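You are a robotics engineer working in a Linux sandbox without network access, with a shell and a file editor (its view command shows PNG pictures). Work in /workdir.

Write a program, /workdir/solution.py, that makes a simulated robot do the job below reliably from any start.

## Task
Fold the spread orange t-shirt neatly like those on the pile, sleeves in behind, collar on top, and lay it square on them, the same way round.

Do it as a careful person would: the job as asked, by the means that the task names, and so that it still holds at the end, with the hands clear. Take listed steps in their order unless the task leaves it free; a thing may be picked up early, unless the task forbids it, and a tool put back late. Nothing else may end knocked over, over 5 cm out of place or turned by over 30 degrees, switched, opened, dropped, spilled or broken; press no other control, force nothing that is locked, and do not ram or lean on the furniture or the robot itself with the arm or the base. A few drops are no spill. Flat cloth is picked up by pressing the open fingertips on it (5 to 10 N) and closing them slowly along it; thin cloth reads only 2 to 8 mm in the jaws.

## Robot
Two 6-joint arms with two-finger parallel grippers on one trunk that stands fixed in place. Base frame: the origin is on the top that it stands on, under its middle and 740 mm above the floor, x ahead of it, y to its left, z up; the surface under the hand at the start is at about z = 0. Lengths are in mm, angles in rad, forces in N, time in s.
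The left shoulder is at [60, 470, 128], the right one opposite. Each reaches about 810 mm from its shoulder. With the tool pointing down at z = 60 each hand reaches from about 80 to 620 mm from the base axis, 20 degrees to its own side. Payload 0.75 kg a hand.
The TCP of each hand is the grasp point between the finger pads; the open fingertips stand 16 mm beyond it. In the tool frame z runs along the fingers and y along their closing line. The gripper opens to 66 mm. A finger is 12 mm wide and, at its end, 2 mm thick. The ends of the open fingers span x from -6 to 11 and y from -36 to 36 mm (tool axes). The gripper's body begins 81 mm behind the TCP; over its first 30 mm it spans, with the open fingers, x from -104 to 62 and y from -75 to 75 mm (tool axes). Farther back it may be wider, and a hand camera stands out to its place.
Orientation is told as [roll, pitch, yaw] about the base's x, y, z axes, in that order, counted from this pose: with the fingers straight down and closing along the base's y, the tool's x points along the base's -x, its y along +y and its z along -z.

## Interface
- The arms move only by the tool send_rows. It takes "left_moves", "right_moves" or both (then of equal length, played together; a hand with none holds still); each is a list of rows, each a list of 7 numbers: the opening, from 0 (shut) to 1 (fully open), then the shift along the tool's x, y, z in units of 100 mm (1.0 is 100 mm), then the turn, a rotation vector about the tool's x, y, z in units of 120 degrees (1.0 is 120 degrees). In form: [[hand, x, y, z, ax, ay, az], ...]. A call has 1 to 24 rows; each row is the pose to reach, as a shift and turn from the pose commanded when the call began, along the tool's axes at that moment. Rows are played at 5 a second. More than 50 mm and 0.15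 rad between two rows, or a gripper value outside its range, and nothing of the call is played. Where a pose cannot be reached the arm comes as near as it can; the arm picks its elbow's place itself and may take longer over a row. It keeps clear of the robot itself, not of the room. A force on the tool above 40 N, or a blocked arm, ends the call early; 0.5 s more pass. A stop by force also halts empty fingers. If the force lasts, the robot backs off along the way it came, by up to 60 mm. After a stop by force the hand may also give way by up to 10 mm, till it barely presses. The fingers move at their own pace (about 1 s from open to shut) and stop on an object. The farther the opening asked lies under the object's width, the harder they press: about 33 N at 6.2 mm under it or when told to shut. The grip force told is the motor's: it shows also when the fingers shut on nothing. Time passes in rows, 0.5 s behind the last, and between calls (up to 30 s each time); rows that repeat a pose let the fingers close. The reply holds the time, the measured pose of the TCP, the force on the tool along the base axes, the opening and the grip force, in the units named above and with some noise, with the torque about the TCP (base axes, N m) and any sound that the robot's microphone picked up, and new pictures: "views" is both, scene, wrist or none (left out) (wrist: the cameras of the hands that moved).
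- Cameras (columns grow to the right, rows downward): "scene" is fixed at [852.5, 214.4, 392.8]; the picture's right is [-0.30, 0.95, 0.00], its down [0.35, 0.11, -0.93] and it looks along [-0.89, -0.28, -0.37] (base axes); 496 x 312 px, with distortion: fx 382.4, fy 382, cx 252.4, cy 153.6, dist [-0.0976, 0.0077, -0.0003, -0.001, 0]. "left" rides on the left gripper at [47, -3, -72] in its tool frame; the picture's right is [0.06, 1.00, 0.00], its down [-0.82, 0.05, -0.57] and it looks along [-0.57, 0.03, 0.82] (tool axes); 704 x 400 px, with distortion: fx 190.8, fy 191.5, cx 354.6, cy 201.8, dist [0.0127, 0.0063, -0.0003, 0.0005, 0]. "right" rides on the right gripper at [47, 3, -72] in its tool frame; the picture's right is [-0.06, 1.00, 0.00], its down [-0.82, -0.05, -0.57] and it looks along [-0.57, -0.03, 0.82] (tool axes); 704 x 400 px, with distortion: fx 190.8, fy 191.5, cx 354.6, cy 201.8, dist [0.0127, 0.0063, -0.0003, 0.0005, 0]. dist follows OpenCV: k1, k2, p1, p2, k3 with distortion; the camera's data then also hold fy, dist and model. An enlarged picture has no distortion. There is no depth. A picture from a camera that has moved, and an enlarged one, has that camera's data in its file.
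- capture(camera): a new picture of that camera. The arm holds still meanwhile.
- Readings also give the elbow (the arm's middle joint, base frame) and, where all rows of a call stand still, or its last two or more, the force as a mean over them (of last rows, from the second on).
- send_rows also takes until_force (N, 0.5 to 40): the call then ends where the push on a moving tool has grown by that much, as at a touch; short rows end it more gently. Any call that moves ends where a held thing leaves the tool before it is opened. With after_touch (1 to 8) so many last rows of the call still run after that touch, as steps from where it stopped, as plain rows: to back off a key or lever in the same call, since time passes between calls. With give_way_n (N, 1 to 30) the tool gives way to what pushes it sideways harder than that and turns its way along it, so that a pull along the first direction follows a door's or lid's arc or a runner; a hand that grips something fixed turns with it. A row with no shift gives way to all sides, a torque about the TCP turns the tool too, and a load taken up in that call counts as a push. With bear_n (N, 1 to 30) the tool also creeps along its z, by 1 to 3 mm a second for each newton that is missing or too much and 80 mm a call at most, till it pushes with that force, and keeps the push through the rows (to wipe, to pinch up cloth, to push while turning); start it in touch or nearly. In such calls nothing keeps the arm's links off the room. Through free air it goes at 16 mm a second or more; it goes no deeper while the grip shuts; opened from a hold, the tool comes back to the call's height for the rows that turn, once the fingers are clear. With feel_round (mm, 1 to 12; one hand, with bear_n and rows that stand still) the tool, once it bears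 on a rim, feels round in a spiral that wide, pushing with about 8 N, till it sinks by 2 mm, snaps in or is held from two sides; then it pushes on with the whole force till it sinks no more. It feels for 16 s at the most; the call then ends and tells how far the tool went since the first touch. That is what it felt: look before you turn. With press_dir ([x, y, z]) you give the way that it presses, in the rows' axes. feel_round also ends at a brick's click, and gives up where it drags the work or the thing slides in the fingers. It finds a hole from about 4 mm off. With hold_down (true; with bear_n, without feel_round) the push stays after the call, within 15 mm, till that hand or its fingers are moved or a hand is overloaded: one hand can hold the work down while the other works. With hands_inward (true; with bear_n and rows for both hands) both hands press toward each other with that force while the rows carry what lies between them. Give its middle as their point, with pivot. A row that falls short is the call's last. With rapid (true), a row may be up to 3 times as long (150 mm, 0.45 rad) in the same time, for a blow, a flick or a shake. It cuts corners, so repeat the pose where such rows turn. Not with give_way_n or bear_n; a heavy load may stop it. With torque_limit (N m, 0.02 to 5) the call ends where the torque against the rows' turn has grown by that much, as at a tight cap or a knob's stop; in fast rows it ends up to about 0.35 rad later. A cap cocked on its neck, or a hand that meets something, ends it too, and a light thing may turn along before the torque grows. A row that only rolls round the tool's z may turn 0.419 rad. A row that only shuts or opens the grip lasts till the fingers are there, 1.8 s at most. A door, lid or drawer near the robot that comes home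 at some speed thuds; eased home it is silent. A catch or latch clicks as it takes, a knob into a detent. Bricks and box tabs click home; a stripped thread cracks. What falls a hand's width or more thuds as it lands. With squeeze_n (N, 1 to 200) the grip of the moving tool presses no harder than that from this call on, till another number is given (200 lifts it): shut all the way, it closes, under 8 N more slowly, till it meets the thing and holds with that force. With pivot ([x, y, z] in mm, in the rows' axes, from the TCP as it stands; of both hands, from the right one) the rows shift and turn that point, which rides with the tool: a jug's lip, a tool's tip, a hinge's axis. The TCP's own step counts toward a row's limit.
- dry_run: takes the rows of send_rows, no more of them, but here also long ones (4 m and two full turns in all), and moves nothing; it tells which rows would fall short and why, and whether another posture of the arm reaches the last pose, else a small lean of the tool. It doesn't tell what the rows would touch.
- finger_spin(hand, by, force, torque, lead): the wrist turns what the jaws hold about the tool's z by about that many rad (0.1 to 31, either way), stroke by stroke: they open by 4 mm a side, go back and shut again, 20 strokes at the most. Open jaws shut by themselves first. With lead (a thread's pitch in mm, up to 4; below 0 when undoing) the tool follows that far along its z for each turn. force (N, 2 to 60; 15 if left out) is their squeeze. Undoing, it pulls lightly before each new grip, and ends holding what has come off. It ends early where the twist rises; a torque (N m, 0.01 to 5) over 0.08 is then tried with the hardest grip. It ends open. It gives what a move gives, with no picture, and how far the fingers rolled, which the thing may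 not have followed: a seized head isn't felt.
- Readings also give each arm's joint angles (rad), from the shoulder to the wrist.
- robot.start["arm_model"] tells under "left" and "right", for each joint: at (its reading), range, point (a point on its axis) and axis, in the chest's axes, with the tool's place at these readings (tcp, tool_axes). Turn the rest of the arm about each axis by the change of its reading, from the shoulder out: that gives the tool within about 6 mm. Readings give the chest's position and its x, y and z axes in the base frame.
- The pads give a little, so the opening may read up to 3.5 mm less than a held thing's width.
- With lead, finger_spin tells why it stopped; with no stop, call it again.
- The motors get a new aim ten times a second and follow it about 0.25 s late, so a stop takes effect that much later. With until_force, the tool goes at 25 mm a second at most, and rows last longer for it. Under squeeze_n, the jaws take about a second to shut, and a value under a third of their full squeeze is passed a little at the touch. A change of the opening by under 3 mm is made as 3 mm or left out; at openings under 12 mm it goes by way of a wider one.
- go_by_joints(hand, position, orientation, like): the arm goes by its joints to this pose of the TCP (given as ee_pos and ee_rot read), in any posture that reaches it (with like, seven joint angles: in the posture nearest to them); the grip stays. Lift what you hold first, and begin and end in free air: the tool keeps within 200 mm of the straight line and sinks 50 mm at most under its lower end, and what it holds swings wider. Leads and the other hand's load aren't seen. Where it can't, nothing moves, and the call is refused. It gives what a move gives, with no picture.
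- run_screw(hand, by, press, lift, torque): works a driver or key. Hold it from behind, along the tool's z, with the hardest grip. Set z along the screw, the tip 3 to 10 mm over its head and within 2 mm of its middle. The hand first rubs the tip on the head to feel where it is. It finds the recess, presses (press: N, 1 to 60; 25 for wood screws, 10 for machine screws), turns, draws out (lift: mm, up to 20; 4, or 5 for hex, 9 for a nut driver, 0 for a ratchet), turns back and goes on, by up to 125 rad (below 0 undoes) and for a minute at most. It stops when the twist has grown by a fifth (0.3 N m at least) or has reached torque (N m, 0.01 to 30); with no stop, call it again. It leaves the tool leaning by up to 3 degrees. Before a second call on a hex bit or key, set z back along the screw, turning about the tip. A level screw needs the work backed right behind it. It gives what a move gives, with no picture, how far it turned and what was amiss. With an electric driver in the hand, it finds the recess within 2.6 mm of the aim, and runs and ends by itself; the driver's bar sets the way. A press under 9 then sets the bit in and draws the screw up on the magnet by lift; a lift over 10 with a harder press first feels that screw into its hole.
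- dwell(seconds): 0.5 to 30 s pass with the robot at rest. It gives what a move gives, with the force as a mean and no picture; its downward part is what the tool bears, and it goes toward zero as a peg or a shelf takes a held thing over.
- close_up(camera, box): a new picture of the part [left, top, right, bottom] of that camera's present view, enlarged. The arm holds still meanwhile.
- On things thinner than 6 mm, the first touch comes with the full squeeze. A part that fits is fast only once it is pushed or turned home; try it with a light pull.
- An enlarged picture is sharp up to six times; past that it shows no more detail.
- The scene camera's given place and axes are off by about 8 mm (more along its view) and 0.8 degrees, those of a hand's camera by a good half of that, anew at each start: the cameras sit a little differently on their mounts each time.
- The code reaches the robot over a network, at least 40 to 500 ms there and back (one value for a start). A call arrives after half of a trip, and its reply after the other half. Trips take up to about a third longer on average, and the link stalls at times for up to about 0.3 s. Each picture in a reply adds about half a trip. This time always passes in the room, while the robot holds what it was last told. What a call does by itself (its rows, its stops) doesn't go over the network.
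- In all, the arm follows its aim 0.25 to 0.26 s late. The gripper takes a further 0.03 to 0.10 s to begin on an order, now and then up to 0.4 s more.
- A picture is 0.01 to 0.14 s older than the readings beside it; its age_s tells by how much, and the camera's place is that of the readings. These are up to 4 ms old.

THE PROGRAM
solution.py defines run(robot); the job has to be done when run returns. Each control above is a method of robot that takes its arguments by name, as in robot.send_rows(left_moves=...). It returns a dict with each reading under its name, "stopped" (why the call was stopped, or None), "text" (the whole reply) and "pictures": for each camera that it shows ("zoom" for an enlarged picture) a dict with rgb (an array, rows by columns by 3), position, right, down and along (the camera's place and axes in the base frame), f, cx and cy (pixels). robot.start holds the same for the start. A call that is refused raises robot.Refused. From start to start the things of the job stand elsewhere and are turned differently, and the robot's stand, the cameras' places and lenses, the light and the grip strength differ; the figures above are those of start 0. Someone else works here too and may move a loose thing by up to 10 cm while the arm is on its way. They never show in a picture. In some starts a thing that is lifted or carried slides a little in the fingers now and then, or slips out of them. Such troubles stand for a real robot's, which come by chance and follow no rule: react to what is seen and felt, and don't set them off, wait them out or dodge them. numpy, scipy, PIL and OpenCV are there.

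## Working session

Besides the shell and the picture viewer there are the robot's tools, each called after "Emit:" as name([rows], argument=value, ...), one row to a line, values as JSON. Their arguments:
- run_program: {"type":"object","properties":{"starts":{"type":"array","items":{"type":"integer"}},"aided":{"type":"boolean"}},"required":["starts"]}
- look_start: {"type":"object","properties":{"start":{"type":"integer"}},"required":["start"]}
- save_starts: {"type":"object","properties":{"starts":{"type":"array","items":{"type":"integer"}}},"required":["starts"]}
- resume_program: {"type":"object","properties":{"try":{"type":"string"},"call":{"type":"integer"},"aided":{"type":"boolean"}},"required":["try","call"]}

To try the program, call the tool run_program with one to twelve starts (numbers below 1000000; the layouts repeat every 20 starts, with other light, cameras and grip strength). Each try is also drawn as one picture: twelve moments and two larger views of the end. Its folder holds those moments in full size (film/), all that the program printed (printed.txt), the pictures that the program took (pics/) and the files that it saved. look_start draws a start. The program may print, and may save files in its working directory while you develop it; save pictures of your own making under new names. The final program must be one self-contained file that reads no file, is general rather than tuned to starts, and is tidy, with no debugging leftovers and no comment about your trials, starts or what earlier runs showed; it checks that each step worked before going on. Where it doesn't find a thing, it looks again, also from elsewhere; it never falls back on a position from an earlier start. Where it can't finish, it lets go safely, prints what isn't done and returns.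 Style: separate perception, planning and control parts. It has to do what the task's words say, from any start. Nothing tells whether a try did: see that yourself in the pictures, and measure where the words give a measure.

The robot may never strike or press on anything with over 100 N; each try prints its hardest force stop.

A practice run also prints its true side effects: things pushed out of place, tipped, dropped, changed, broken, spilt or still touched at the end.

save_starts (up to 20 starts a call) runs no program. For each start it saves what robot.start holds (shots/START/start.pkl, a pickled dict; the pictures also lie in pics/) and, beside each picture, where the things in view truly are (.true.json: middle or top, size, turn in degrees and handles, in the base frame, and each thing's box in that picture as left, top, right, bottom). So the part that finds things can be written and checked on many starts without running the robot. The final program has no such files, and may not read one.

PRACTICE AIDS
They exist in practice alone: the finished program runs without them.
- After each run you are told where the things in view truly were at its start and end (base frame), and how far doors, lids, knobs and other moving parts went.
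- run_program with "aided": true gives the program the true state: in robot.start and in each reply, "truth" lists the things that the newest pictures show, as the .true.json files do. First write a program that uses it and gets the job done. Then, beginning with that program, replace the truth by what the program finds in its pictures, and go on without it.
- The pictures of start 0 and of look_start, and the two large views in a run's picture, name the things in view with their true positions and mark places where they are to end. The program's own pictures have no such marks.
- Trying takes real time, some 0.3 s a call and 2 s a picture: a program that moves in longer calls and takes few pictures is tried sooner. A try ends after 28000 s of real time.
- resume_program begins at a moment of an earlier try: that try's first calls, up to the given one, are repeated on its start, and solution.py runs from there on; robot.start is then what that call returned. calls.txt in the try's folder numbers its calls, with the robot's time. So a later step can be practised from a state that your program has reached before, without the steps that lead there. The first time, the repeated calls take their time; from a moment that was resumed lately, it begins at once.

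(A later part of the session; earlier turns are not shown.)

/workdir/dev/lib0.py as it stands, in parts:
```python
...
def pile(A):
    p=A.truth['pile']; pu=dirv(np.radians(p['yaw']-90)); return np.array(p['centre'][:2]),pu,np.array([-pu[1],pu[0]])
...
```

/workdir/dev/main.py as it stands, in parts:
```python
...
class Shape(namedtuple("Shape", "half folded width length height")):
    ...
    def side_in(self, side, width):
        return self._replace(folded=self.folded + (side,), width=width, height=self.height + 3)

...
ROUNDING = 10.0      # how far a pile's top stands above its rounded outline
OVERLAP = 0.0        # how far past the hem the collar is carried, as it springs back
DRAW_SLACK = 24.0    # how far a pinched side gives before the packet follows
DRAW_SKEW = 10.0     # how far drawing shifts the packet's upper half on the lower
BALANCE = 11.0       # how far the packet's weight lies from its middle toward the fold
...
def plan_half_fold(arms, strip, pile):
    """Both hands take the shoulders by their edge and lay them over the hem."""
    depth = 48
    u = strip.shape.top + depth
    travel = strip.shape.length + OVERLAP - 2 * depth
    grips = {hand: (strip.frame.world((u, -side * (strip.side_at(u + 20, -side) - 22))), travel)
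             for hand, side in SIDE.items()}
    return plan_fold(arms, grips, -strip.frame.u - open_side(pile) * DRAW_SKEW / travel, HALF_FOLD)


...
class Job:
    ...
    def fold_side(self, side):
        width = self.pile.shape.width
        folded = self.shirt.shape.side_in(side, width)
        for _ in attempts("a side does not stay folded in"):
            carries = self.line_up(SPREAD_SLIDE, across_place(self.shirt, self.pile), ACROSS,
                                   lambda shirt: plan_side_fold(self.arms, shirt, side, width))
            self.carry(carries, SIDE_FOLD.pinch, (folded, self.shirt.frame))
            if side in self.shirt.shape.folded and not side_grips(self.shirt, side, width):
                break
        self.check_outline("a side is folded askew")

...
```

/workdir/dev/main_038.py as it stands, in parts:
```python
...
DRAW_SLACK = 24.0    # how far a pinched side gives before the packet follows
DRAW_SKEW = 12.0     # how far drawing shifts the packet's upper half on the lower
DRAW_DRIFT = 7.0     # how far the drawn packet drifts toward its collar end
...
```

```bash
cd /workdir/dev; python3 - <<'EOF'
s=open('main.py').read()
a='''        width = self.pile.shape.width
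        folded = self.shirt.shape.side_in(side, width)
'''
b='''        folded = self.shirt.shape.side_in(side, self.pile.shape.width)
        width = folded.width - BULGE
'''
assert s.count(a)==1; s=s.replace(a,b)
a='OVERLAP = 0.0 '
assert s.count(a)==1; s=s.replace(a,'BULGE = 8.0          # how much wider than planned the folded cloth comes to lie\n'+a)
a='DRAW_SKEW = 10.0 '
assert s.count(a)==1; s=s.replace(a,'DRAW_SKEW = 12.0 ')
s=s.replace('OVERLAP = 0.0        # how far past the hem the collar is carried, as it springs back\n','').replace('strip.shape.length + OVERLAP - 2 * depth','strip.shape.length - 2 * depth')
assert 'OVERLAP' not in s
open('main.py','w').write(s)
EOF
diff main_087.py main.py; cp main.py ../solution.py; python3 -c "import ast;ast.parse(open('/workdir/solution.py').read())"; for n in 731204 642418 553632 464846 375061 286275 197489 908703 819917 720130 631347 542555; do ls -d ../runs/*_start$n 2>/dev/null; done
```

```text
495c495
< OVERLAP = 0.0        # how far past the hem the collar is carried, as it springs back
---
> BULGE = 8.0          # how much wider than planned the folded cloth comes to lie
497c497
< DRAW_SKEW = 10.0     # how far drawing shifts the packet's upper half on the lower
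---
> DRAW_SKEW = 12.0     # how far drawing shifts the packet's upper half on the lower
660c660
<     travel = strip.shape.length + OVERLAP - 2 * depth
---
>     travel = strip.shape.length - 2 * depth
1038,1039c1038,1039
<         width = self.pile.shape.width
<         folded = self.shirt.shape.side_in(side, width)
---
>         folded = self.shirt.shape.side_in(side, self.pile.shape.width)
>         width = folded.width - BULGE
```

Emit:
run_program(starts=[731204,642418,553632,464846,375061,286275,197489,908703,819917,720130,631347,542555])

```text
start 731204: the program ran to its end; ended at 216 s after 85 calls; force stops 0; side effects: none; picture: runs/091_start731204/film.png
truly, at the start (base frame, mm): orange t-shirt middle [351.0, 167.0, 2.0], its own corners (two of the hem, then the upper outer ends) [[605.0, 296.0, 2.0], [554.0, -33.0, 2.0], [198.0, -65.0, 3.0], [277.0, 434.0, 3.0]], the middle of its top edge [151.0, 198.0, 2.0], 100% lying open; folded orange t-shirt middle [437.0, -297.0, 31.0], turned 91.0 degrees; folded orange t-shirt middle [439.0, -300.0, 10.0], turned 89.0 degrees
truly, at the end (base frame, mm): orange t-shirt middle [448.0, -301.0, 54.0], its own corners (two of the hem, then the upper outer ends) [[346.0, -319.0, 59.0], [343.0, -279.0, 53.0], [433.0, -330.0, 56.0], [451.0, -299.0, 47.0]], the middle of its top edge [346.0, -306.0, 58.0], 26% lying open; folded orange t-shirt middle [437.0, -298.0, 31.0], turned 91.0 degrees; folded orange t-shirt middle [439.0, -300.0, 10.0], turned 89.0 degrees
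The shirt lies folded on the pile.

start 642418: the program ran to its end; ended at 361 s after 105 calls; force stops 0; side effects: crew pile was pushed out of place; picture: runs/091_start642418/film.png
truly, at the start (base frame, mm): orange t-shirt middle [374.0, 144.0, 2.0], its own corners (two of the hem, then the upper outer ends) [[609.0, 306.0, 2.0], [602.0, -27.0, 2.0], [254.0, -106.0, 3.0], [264.0, 399.0, 3.0]], the middle of its top edge [171.0, 148.0, 2.0], 100% lying open; folded orange t-shirt middle [437.0, -297.0, 31.0], turned 91.0 degrees; folded orange t-shirt middle [439.0, -300.0, 10.0], turned 89.0 degrees
truly, at the end (base frame, mm): orange t-shirt middle [364.0, -185.0, 61.0], its own corners (two of the hem, then the upper outer ends) [[406.0, -277.0, 43.0], [365.0, -210.0, 43.0], [311.0, -203.0, 17.0], [370.0, -192.0, 42.0]], the middle of its top edge [356.0, -270.0, 59.0], 18% lying open; folded orange t-shirt middle [425.0, -242.0, 31.0], turned 91.0 degrees; folded orange t-shirt middle [426.0, -246.0, 10.0], turned 88.0 degrees
Stopped: the pile was lost from sight. Not done: laying it square on the pile, patting it flat.

start 553632: the program ran to its end; ended at 219 s after 85 calls; force stops 0; side effects: none; picture: runs/091_start553632/film.png
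truly, at the start (base frame, mm): orange t-shirt middle [365.0, 117.0, 2.0], its own corners (two of the hem, then the upper outer ends) [[605.0, 271.0, 2.0], [587.0, -61.0, 2.0], [237.0, -129.0, 3.0], [263.0, 375.0, 3.0]], the middle of its top edge [162.0, 128.0, 2.0], 100% lying open; folded orange t-shirt middle [437.0, -297.0, 31.0], turned 91.0 degrees; folded orange t-shirt middle [439.0, -300.0, 10.0], turned 89.0 degrees
truly, at the end (base frame, mm): orange t-shirt middle [450.0, -301.0, 53.0], its own corners (two of the hem, then the upper outer ends) [[344.0, -318.0, 52.0], [346.0, -273.0, 55.0], [438.0, -325.0, 54.0], [426.0, -246.0, 51.0]], the middle of its top edge [347.0, -297.0, 56.0], 26% lying open; folded orange t-shirt middle [437.0, -297.0, 31.0], turned 91.0 degrees
The shirt lies folded on the pile.

start 464846: the program ran to its end; ended at 223 s after 84 calls; force stops 0; side effects: none; picture: runs/091_start464846/film.png
truly, at the start (base frame, mm): orange t-shirt middle [390.0, 55.0, 2.0], its own corners (two of the hem, then the upper outer ends) [[623.0, 219.0, 2.0], [619.0, -114.0, 2.0], [272.0, -196.0, 3.0], [278.0, 309.0, 3.0]], the middle of its top edge [187.0, 58.0, 2.0], 100% lying open; folded orange t-shirt middle [437.0, -347.0, 31.0], turned 91.0 degrees; folded orange t-shirt middle [439.0, -350.0, 10.0], turned 89.0 degrees
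truly, at the end (base frame, mm): orange t-shirt middle [449.0, -346.0, 54.0], its own corners (two of the hem, then the upper outer ends) [[345.0, -365.0, 51.0], [346.0, -320.0, 56.0], [433.0, -369.0, 54.0], [449.0, -314.0, 50.0]], the middle of its top edge [347.0, -344.0, 56.0], 25% lying open; folded orange t-shirt middle [437.0, -347.0, 31.0], turned 91.0 degrees; folded orange t-shirt middle [439.0, -350.0, 10.0], turned 89.0 degrees
The shirt lies folded on the pile.

start 375061: the program ran to its end; ended at 232 s after 85 calls; force stops 0; side effects: none; picture: runs/091_start375061/film.png
truly, at the start (base frame, mm): orange t-shirt middle [364.0, 116.0, 2.0], its own corners (two of the hem, then the upper outer ends) [[574.0, 309.0, 2.0], [613.0, -22.0, 2.0], [280.0, -147.0, 3.0], [220.0, 354.0, 3.0]], the middle of its top edge [163.0, 93.0, 2.0], 100% lying open; folded orange t-shirt middle [437.0, -297.0, 31.0], turned 91.0 degrees; folded orange t-shirt middle [439.0, -300.0, 10.0], turned 89.0 degrees
truly, at the end (base frame, mm): orange t-shirt middle [446.0, -300.0, 54.0], its own corners (two of the hem, then the upper outer ends) [[344.0, -326.0, 59.0], [340.0, -275.0, 52.0], [430.0, -325.0, 53.0], [438.0, -254.0, 50.0]], the middle of its top edge [341.0, -305.0, 57.0], 25% lying open; folded orange t-shirt middle [437.0, -299.0, 31.0], turned 91.0 degrees; folded orange t-shirt middle [439.0, -300.0, 10.0], turned 89.0 degrees
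The shirt lies folded on the pile.

start 286275: the program ran to its end; ended at 229 s after 91 calls; force stops 0; side effects: none; picture: runs/091_start286275/film.png
truly, at the start (base frame, mm): orange t-shirt middle [353.0, 155.0, 2.0], its own corners (two of the hem, then the upper outer ends) [[564.0, 347.0, 2.0], [602.0, 17.0, 2.0], [268.0, -109.0, 3.0], [210.0, 393.0, 3.0]], the middle of its top edge [151.0, 132.0, 2.0], 100% lying open; folded orange t-shirt middle [437.0, -297.0, 31.0], turned 91.0 degrees; folded orange t-shirt middle [439.0, -300.0, 10.0], turned 89.0 degrees
truly, at the end (base frame, mm): orange t-shirt middle [446.0, -296.0, 54.0], its own corners (two of the hem, then the upper outer ends) [[344.0, -322.0, 45.0], [339.0, -281.0, 57.0], [427.0, -326.0, 54.0], [438.0, -270.0, 49.0]], the middle of its top edge [346.0, -299.0, 55.0], 25% lying open; folded orange t-shirt middle [437.0, -298.0, 31.0], turned 91.0 degrees; folded orange t-shirt middle [439.0, -300.0, 10.0], turned 89.0 degrees
The shirt lies folded on the pile.

start 197489: the program ran to its end; ended at 229 s after 86 calls; force stops 0; side effects: none; picture: runs/091_start197489/film.png
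truly, at the start (base frame, mm): orange t-shirt middle [331.0, 111.0, 2.0], its own corners (two of the hem, then the upper outer ends) [[539.0, 306.0, 2.0], [582.0, -24.0, 2.0], [250.0, -154.0, 3.0], [185.0, 347.0, 3.0]], the middle of its top edge [130.0, 85.0, 2.0], 100% lying open; folded orange t-shirt middle [437.0, -297.0, 31.0], turned 91.0 degrees; folded orange t-shirt middle [439.0, -300.0, 10.0], turned 89.0 degrees
truly, at the end (base frame, mm): orange t-shirt middle [449.0, -299.0, 53.0], its own corners (two of the hem, then the upper outer ends) [[345.0, -320.0, 54.0], [343.0, -270.0, 52.0], [440.0, -338.0, 54.0], [455.0, -271.0, 50.0]], the middle of its top edge [345.0, -304.0, 59.0], 26% lying open; folded orange t-shirt middle [437.0, -297.0, 31.0], turned 91.0 degrees; folded orange t-shirt middle [439.0, -300.0, 10.0], turned 89.0 degrees
The shirt lies folded on the pile.

start 908703: the program ran to its end; ended at 223 s after 85 calls; force stops 0; side effects: none; picture: runs/091_start908703/film.png
truly, at the start (base frame, mm): orange t-shirt middle [341.0, 117.0, 2.0], its own corners (two of the hem, then the upper outer ends) [[577.0, 278.0, 2.0], [568.0, -55.0, 2.0], [219.0, -132.0, 3.0], [233.0, 372.0, 3.0]], the middle of its top edge [138.0, 122.0, 2.0], 100% lying open; folded orange t-shirt middle [437.0, -297.0, 31.0], turned 91.0 degrees; folded orange t-shirt middle [439.0, -300.0, 10.0], turned 89.0 degrees
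truly, at the end (base frame, mm): orange t-shirt middle [447.0, -301.0, 54.0], its own corners (two of the hem, then the upper outer ends) [[346.0, -324.0, 48.0], [345.0, -284.0, 58.0], [433.0, -318.0, 53.0], [457.0, -281.0, 47.0]], the middle of its top edge [342.0, -307.0, 55.0], 26% lying open; folded orange t-shirt middle [437.0, -297.0, 31.0], turned 91.0 degrees; folded orange t-shirt middle [439.0, -300.0, 10.0], turned 89.0 degrees
The shirt lies folded on the pile.

start 819917: the program ran to its end; ended at 213 s after 85 calls; force stops 0; side effects: none; picture: runs/091_start819917/film.png
truly, at the start (base frame, mm): orange t-shirt middle [362.0, 118.0, 2.0], its own corners (two of the hem, then the upper outer ends) [[609.0, 259.0, 2.0], [575.0, -72.0, 2.0], [222.0, -122.0, 3.0], [274.0, 380.0, 3.0]], the middle of its top edge [160.0, 138.0, 2.0], 100% lying open; folded orange t-shirt middle [437.0, -297.0, 31.0], turned 91.0 degrees; folded orange t-shirt middle [439.0, -300.0, 10.0], turned 89.0 degrees
truly, at the end (base frame, mm): orange t-shirt middle [447.0, -302.0, 55.0], its own corners (two of the hem, then the upper outer ends) [[343.0, -328.0, 47.0], [341.0, -283.0, 55.0], [427.0, -327.0, 57.0], [426.0, -257.0, 50.0]], the middle of its top edge [344.0, -305.0, 55.0], 25% lying open; folded orange t-shirt middle [437.0, -297.0, 31.0], turned 91.0 degrees; folded orange t-shirt middle [439.0, -300.0, 10.0], turned 89.0 degrees
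The shirt lies folded on the pile.

start 720130: the program ran to its end; ended at 210 s after 85 calls; force stops 0; side effects: none; picture: runs/091_start720130/film.png
truly, at the start (base frame, mm): orange t-shirt middle [332.0, 112.0, 2.0], its own corners (two of the hem, then the upper outer ends) [[581.0, 251.0, 2.0], [543.0, -80.0, 2.0], [189.0, -126.0, 3.0], [246.0, 375.0, 3.0]], the middle of its top edge [130.0, 135.0, 2.0], 100% lying open; folded orange t-shirt middle [437.0, -297.0, 31.0], turned 91.0 degrees; folded orange t-shirt middle [439.0, -300.0, 10.0], turned 89.0 degrees
truly, at the end (base frame, mm): orange t-shirt middle [445.0, -298.0, 54.0], its own corners (two of the hem, then the upper outer ends) [[343.0, -328.0, 51.0], [344.0, -284.0, 57.0], [438.0, -334.0, 53.0], [421.0, -249.0, 51.0]], the middle of its top edge [340.0, -299.0, 52.0], 26% lying open; folded orange t-shirt middle [437.0, -297.0, 31.0], turned 91.0 degrees; folded orange t-shirt middle [439.0, -300.0, 10.0], turned 89.0 degrees
The shirt lies folded on the pile.

start 631347: the program ran to its end; ended at 213 s after 86 calls; force stops 0; side effects: none; picture: runs/091_start631347/film.png
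truly, at the start (base frame, mm): orange t-shirt middle [333.0, 154.0, 2.0], its own corners (two of the hem, then the upper outer ends) [[542.0, 348.0, 2.0], [583.0, 17.0, 2.0], [250.0, -110.0, 3.0], [188.0, 391.0, 3.0]], the middle of its top edge [132.0, 130.0, 2.0], 100% lying open; folded orange t-shirt middle [437.0, -297.0, 31.0], turned 91.0 degrees; folded orange t-shirt middle [439.0, -300.0, 10.0], turned 89.0 degrees
truly, at the end (base frame, mm): orange t-shirt middle [448.0, -300.0, 54.0], its own corners (two of the hem, then the upper outer ends) [[347.0, -334.0, 47.0], [341.0, -272.0, 57.0], [434.0, -329.0, 54.0], [427.0, -250.0, 50.0]], the middle of its top edge [342.0, -306.0, 52.0], 26% lying open; folded orange t-shirt middle [437.0, -297.0, 31.0], turned 91.0 degrees; folded orange t-shirt middle [439.0, -300.0, 10.0], turned 89.0 degrees
The shirt lies folded on the pile.

start 542555: the program ran to its end; ended at 226 s after 86 calls; force stops 0; side effects: none; picture: runs/091_start542555/film.png
truly, at the start (base frame, mm): orange t-shirt middle [353.0, 155.0, 2.0], its own corners (two of the hem, then the upper outer ends) [[564.0, 347.0, 2.0], [602.0, 17.0, 2.0], [268.0, -109.0, 3.0], [210.0, 393.0, 3.0]], the middle of its top edge [151.0, 132.0, 2.0], 100% lying open; folded orange t-shirt middle [437.0, -297.0, 31.0], turned 91.0 degrees; folded orange t-shirt middle [439.0, -300.0, 10.0], turned 89.0 degrees
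truly, at the end (base frame, mm): orange t-shirt middle [453.0, -295.0, 54.0], its own corners (two of the hem, then the upper outer ends) [[340.0, -323.0, 51.0], [345.0, -275.0, 64.0], [442.0, -330.0, 54.0], [493.0, -278.0, 46.0]], the middle of its top edge [351.0, -293.0, 59.0], 25% lying open; folded orange t-shirt middle [437.0, -300.0, 31.0], turned 91.0 degrees
The shirt lies folded on the pile.
```

View /workdir/runs/091_start642418/film.png

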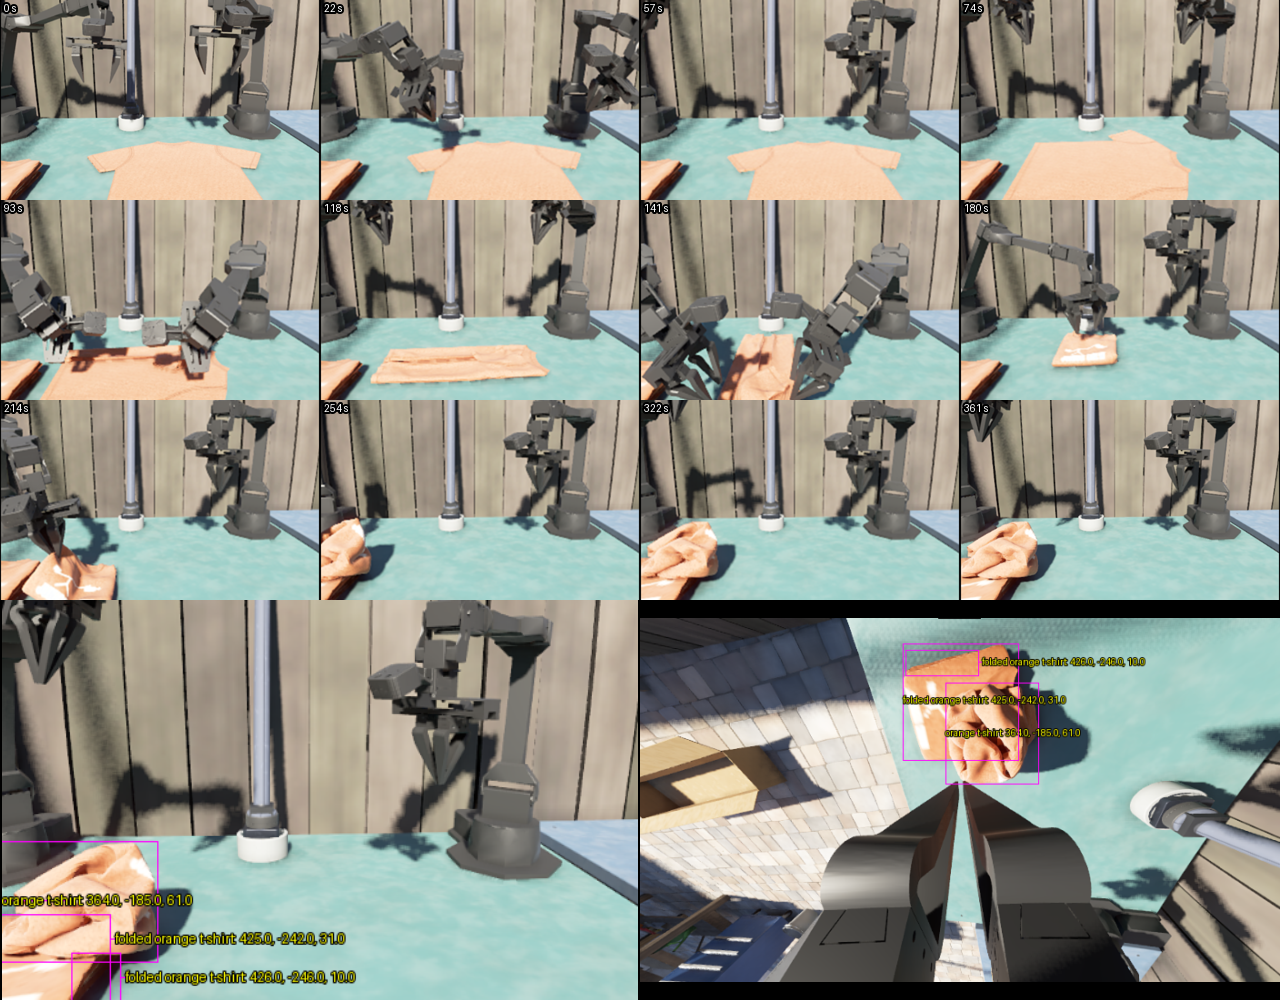

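Emit:
save_starts(starts=[731204,642418,553632,464846,375061,286275,197489,908703,819917,720130,631347,542555])

```text
shots/731204: start.pkl, pics/000_scene.true.json, pics/000_right.true.json, pics/000_left.true.json
shots/642418: start.pkl, pics/000_scene.true.json, pics/000_right.true.json, pics/000_left.true.json
shots/553632: start.pkl, pics/000_scene.true.json, pics/000_right.true.json, pics/000_left.true.json
shots/464846: start.pkl, pics/000_scene.true.json, pics/000_right.true.json, pics/000_left.true.json
shots/375061: start.pkl, pics/000_scene.true.json, pics/000_right.true.json, pics/000_left.true.json
shots/286275: start.pkl, pics/000_scene.true.json, pics/000_right.true.json, pics/000_left.true.json
shots/197489: start.pkl, pics/000_scene.true.json, pics/000_right.true.json, pics/000_left.true.json
shots/908703: start.pkl, pics/000_scene.true.json, pics/000_right.true.json, pics/000_left.true.json
shots/819917: start.pkl, pics/000_scene.true.json, pics/000_right.true.json, pics/000_left.true.json
shots/720130: start.pkl, pics/000_scene.true.json, pics/000_right.true.json, pics/000_left.true.json
shots/631347: start.pkl, pics/000_scene.true.json, pics/000_right.true.json, pics/000_left.true.json
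shots/542555: start.pkl, pics/000_scene.true.json, pics/000_right.true.json, pics/000_left.true.json
```

```bash
cd /workdir/dev; cp main.py main_091.py; python3 replay.py 091_start642418; cat ../runs/091_start642418/calls.txt | tail -55 | tr '\n' ';'; ls ../runs/091_start642418/pics/*.png | xargs -n1 basename | tr '\n' ' '; cat mont.py; cat fin.py
```

```text
== finding the shirt 0
== finding the pile 7
measure ['013_right', '014_right'] c [ 437.1 -298.4] a 1.9 WLH [178.6 217.4  32. ] misfit 8.3
measure ['013_right', '014_right'] c [ 447. -298.] a -178.1 WLH [177.5 216.5  33.4] misfit 11.0
== folding the sides and sleeves in 10
still_there ['016_left', '016_right'] False
measure ['017_left', '017_right'] c [379.7 141.9] a -1.2 WLH [331.4 450.4   2.5] misfit 2.0
measure ['019_right', '020_right'] c [ 436.3 -298.2] a 2.1 WLH [178.6 217.4  32. ] misfit 7.9
measure ['029_left', '029_right'] c [313.  51.] a -87.5 WLH [331.4 450.4   2.5] misfit 6.1
still_there ['031_left', '031_right'] True
measure ['041_left', '041_right'] c [306.2  51. ] a -87.7 WLH [173.  447.4   5.5] misfit 4.8
still_there ['042_left', '042_right'] True
measure ['052_left', '052_right'] c [307.7  50.2] a -88.1 WLH [173.  446.4   8.5] misfit 3.7
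== folding the collar half on top 36
still_there ['054_left', '054_right'] True
measure ['061_left', '061_right'] c [331.8  -2.5] a -179.2 WLH [168.9 444.1   8.5] misfit 5.0
still_there ['062_left', '062_right'] True
measure ['072_right', '073_right'] c [220.6  -1.5] a -0.1 WLH [176.2 212.3  23. ] misfit 7.5
== laying it square on the pile 51
measure ['075_right', '076_right'] c [ 436.7 -298.2] a 2.2 WLH [178.6 217.4  32. ] misfit 8.8
still_there ['077_right'] True
measure ['082_right', '084_right'] c [430.8 -51.3] a 3.2 WLH [176.4 211.2  23. ] misfit 10.4
measure ['085_right', '086_right'] c [ 437.2 -298.1] a 2.2 WLH [178.6 217.4  32. ] misfit 9.0
still_there ['088_right'] True
measure ['099_right', '100_right'] c [ 406.  -285.6] a 26.1 WLH [219.7 196.1  54.9] misfit 52.0
measure ['102_right', '103_right'] c [ 408.4 -281.8] a 26.4 WLH [212.1 203.3  54.9] misfit 45.5
still_there ['104_right'] True
measure ['113_right', '114_right'] c [ 400.8 -270. ] a 28.6 WLH [225.3 194.5  54.9] misfit 55.7
STOP FileNotFoundError(2, 'No such file or directory')
51 167.4 s send_rows;52 171.5 s send_rows;53 175.9 s send_rows;54 179.6 s send_rows;55 181.6 s send_rows;56 185.1 s send_rows;57 186.4 s send_rows;58 189.3 s send_rows;59 193.8 s send_rows;60 198.0 s send_rows;61 202.4 s send_rows;62 206.7 s send_rows;63 208.6 s send_rows;64 212.1 s send_rows;65 214.1 s send_rows;66 215.8 s send_rows;67 220.1 s send_rows;68 224.0 s send_rows;69 226.5 s send_rows;70 230.8 s send_rows;71 235.0 s send_rows;72 239.4 s send_rows;73 243.9 s send_rows;74 248.2 s send_rows;75 251.8 s send_rows;76 253.8 s send_rows;77 257.3 s send_rows;78 259.6 s send_rows;79 261.1 s send_rows;80 264.1 s send_rows;81 268.4 s send_rows;82 272.8 s send_rows;83 277.2 s send_rows;84 280.8 s send_rows;85 282.7 s send_rows;86 286.2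 s send_rows;87 288.6 s send_rows;88 290.1 s send_rows;89 293.0 s send_rows;90 297.3 s send_rows;91 301.7 s send_rows;92 306.1 s send_rows;93 309.8 s send_rows;94 312.9 s send_rows;95 317.3 s send_rows;96 321.7 s send_rows;97 326.1 s send_rows;98 330.4 s send_rows;99 334.8 s send_rows;100 339.1 s send_rows;101 343.4 s send_rows;102 347.7 s send_rows;103 352.1 s send_rows;104 356.4 s send_rows;105 360.9 s send_rows;000_left.png 000_right.png 000_scene.png 001_left.png 001_right.png 002_left.png 002_right.png 004_left.png 004_right.png 005_left.png 005_right.png 007_left.png 007_right.png 008_left.png 008_right.png 010_left.png 010_right.png 011_left.png 011_right.png 013_left.png 013_right.png 014_right.png 016_left.png 016_right.png 017_left.png 017_right.png 019_left.png 019_right.png 020_right.png 029_left.png 029_right.png 031_left.png 031_right.png 041_left.png 041_right.png 042_left.png 042_right.png 052_left.png 052_right.png 054_left.png 054_right.png 061_left.png 061_right.png 062_left.png 062_right.png 072_left.png 072_right.png 073_right.png 075_left.png 075_right.png 076_right.png 077_right.png 082_left.png 082_right.png 084_right.png 085_left.png 085_right.png 086_right.png 088_right.png 096_left.png 096_right.png 098_right.png 099_left.png 099_right.png 100_right.png 102_left.png 102_right.png 103_right.png 104_right.png 110_left.png 110_right.png 111_right.png 113_left.png 113_right.png 114_right.png 115_right.png 121_left.png 121_right.png 122_right.png 123_left.png 123_right.png 125_right.png 126_right.png 127_left.png 127_right.png 128_right.png 129_left.png 129_right.png 131_right.png 132_left.png 132_right.png 133_right.png 134_left.png 134_right.png 136_right.png 137_left.png 137_right.png 138_right.png 139_left.png 139_right.png 140_right.png import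 pickle,numpy as np,cv2
for name,rng in (('a',range(0,10)),('b',range(10,20))):
    ims=[]
    for i in rng:
        s=pickle.load(open(f'shots/{i}/start.pkl','rb'))
        p=s['pictures']['scene']
        print(i,p['position'],p['along'],p['f'],p['rgb'].shape,s['pictures']['left']['f'],s['pictures']['left']['rgb'].shape,s['left_ee_pos'],s['right_ee_pos'],s['chest position'])
        im=cv2.resize(p['rgb'],(496,312)).copy()
        cv2.putText(im,str(i),(5,25),0,0.9,(255,0,0),2)
        ims.append(im)
    ims+= [np.zeros_like(ims[0])]*2
    M=np.vstack([np.hstack(ims[k*3:k*3+3]) for k in range(4)])
    cv2.imwrite(f'dev/scenes_{name}.png',M[...,::-1])
import sys,glob,cv2,numpy as np
# fin.py run index : crops of the last hand-camera views
ims=[]
for d in sorted(glob.glob('/workdir/runs/'+sys.argv[1]+'_*'),key=lambda d:int(d.split('start')[1])):
    f=sorted(glob.glob(d+'/pics/*right.png'))[int(sys.argv[2])]; im=cv2.imread(f)
    b,g,r=cv2.split(im.astype(float)); m=((r-.75*g-.25*b)/(im.max(2)+12.)>.12).astype(np.uint8); m[200:]=0; m[:,:230]=0; m[:,480:]=0
    n,l,st,c=cv2.connectedComponentsWithStats(m); k=1+np.argmax(st[1:,4]); x,y=c[k]
    M=np.array([[2.4,0,225-2.4*x],[0,2.4,225-2.4*y]]); o=cv2.warpAffine(im,M,(450,450),flags=cv2.INTER_CUBIC)
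    cv2.putText(o,d.split('start')[1],(4,18),0,.6,(0,255,255),2); ims.append(o)
while len(ims)%4: ims.append(ims[0]*0)
cv2.imwrite('/tmp/a.png',np.vstack([np.hstack(ims[k:k+4]) for k in range(0,len(ims),4)]))
```

```bash
cd /workdir/dev; cat > seq.py <<'EOF'
import sys,cv2,numpy as np
d='/workdir/runs/'+sys.argv[1]; ims=[]
for n in sys.argv[2:]:
    im=cv2.imread(f'{d}/pics/{n}_right.png')
    s=1.9; M=np.array([[s,0,225-s*352],[0,s,0]]); o=cv2.warpAffine(im,M,(450,450),flags=cv2.INTER_CUBIC)
    cv2.putText(o,n,(4,18),0,.6,(0,255,255),2); ims.append(o)
while len(ims)%4: ims.append(ims[0]*0)
cv2.imwrite('/tmp/a.png',np.vstack([np.hstack(ims[k:k+4]) for k in range(0,len(ims),4)]))
EOF
python3 seq.py 091_start642418 072 082 084 088 096 098 099 102 104 110 113 121; ls ../runs/091_start642418/film; python3 -c "
import cv2;im=cv2.imread('/workdir/runs/091_start642418/film/08_214s.png');print(im.shape);cv2.imwrite('/tmp/b.png',cv2.resize(im,None,fx=2.5,fy=2.5,interpolation=cv2.INTER_CUBIC))"; sed -n 722,762p main.py
```

```text
00_0s.png
01_22s.png
02_57s.png
03_74s.png
04_93s.png
05_118s.png
06_141s.png
07_180s.png
08_214s.png
09_254s.png
10_322s.png
11_361s.png
(400, 640, 3)
# ========================================================================= control

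class Hands:
    """Moves the fingertips to true poses, allowing for the arms' errors and friction."""

    FRICTION_LAG = np.array([0.001, 0.011, 0.010, 0.005, 0.005, 0.0035])
    JOINT_STEP = 0.24  # the most that a joint turns in one row
    CLEAR = 160.0      # height above which a hand is well clear of the things on the table

    def __init__(self, robot):
        self.robot, self.reply = robot, robot.start
        chest = np.array(robot.start["chest position"])
        self.arms = {hand: Arm(robot.start["arm_model"][hand], chest) for hand in SIDE}
        self.command = {hand: self.reading(hand) for hand in SIDE}
        self.joints = {hand: self.arms[hand].inverse(self.command[hand]) for hand in SIDE}
        self.lag = {hand: np.zeros(6) for hand in SIDE}
        self.opening = {hand: self.gap(hand) for hand in SIDE}
        self.has_pressed = dict.fromkeys(SIDE, False)

    def reading(self, hand):
        axes = Rotation.from_euler("xyz", self.reply[hand + "_ee_rot"]).as_matrix() @ FINGERS_DOWN
        return Pose(self.reply[hand + "_ee_pos"] + TCP_TO_TIP * axes[:, 2], axes)

    def gap(self, hand):
        return self.reply[hand + "_finger_gap"]

    def holds(self, hand):
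        return self.gap(hand) > 0.9

    def pose(self, hand):
        """The true pose that the hand was last sent to."""
        return self.arms[hand].forward(self.joints[hand] + self.arms[hand].errors[:6])

    def place_on(self, paths):
        """The step of these paths that the hands are nearest to."""
        away = [[np.linalg.norm(pose.tip - self.pose(hand).tip) for pose in path] for hand, path in paths.items()]
        return int(np.sum(away, axis=0).argmin())

    def _command_for(self, hand, pose):
        arm = self.arms[hand]
        joints = arm.inverse(pose) - arm.errors[:6]
```

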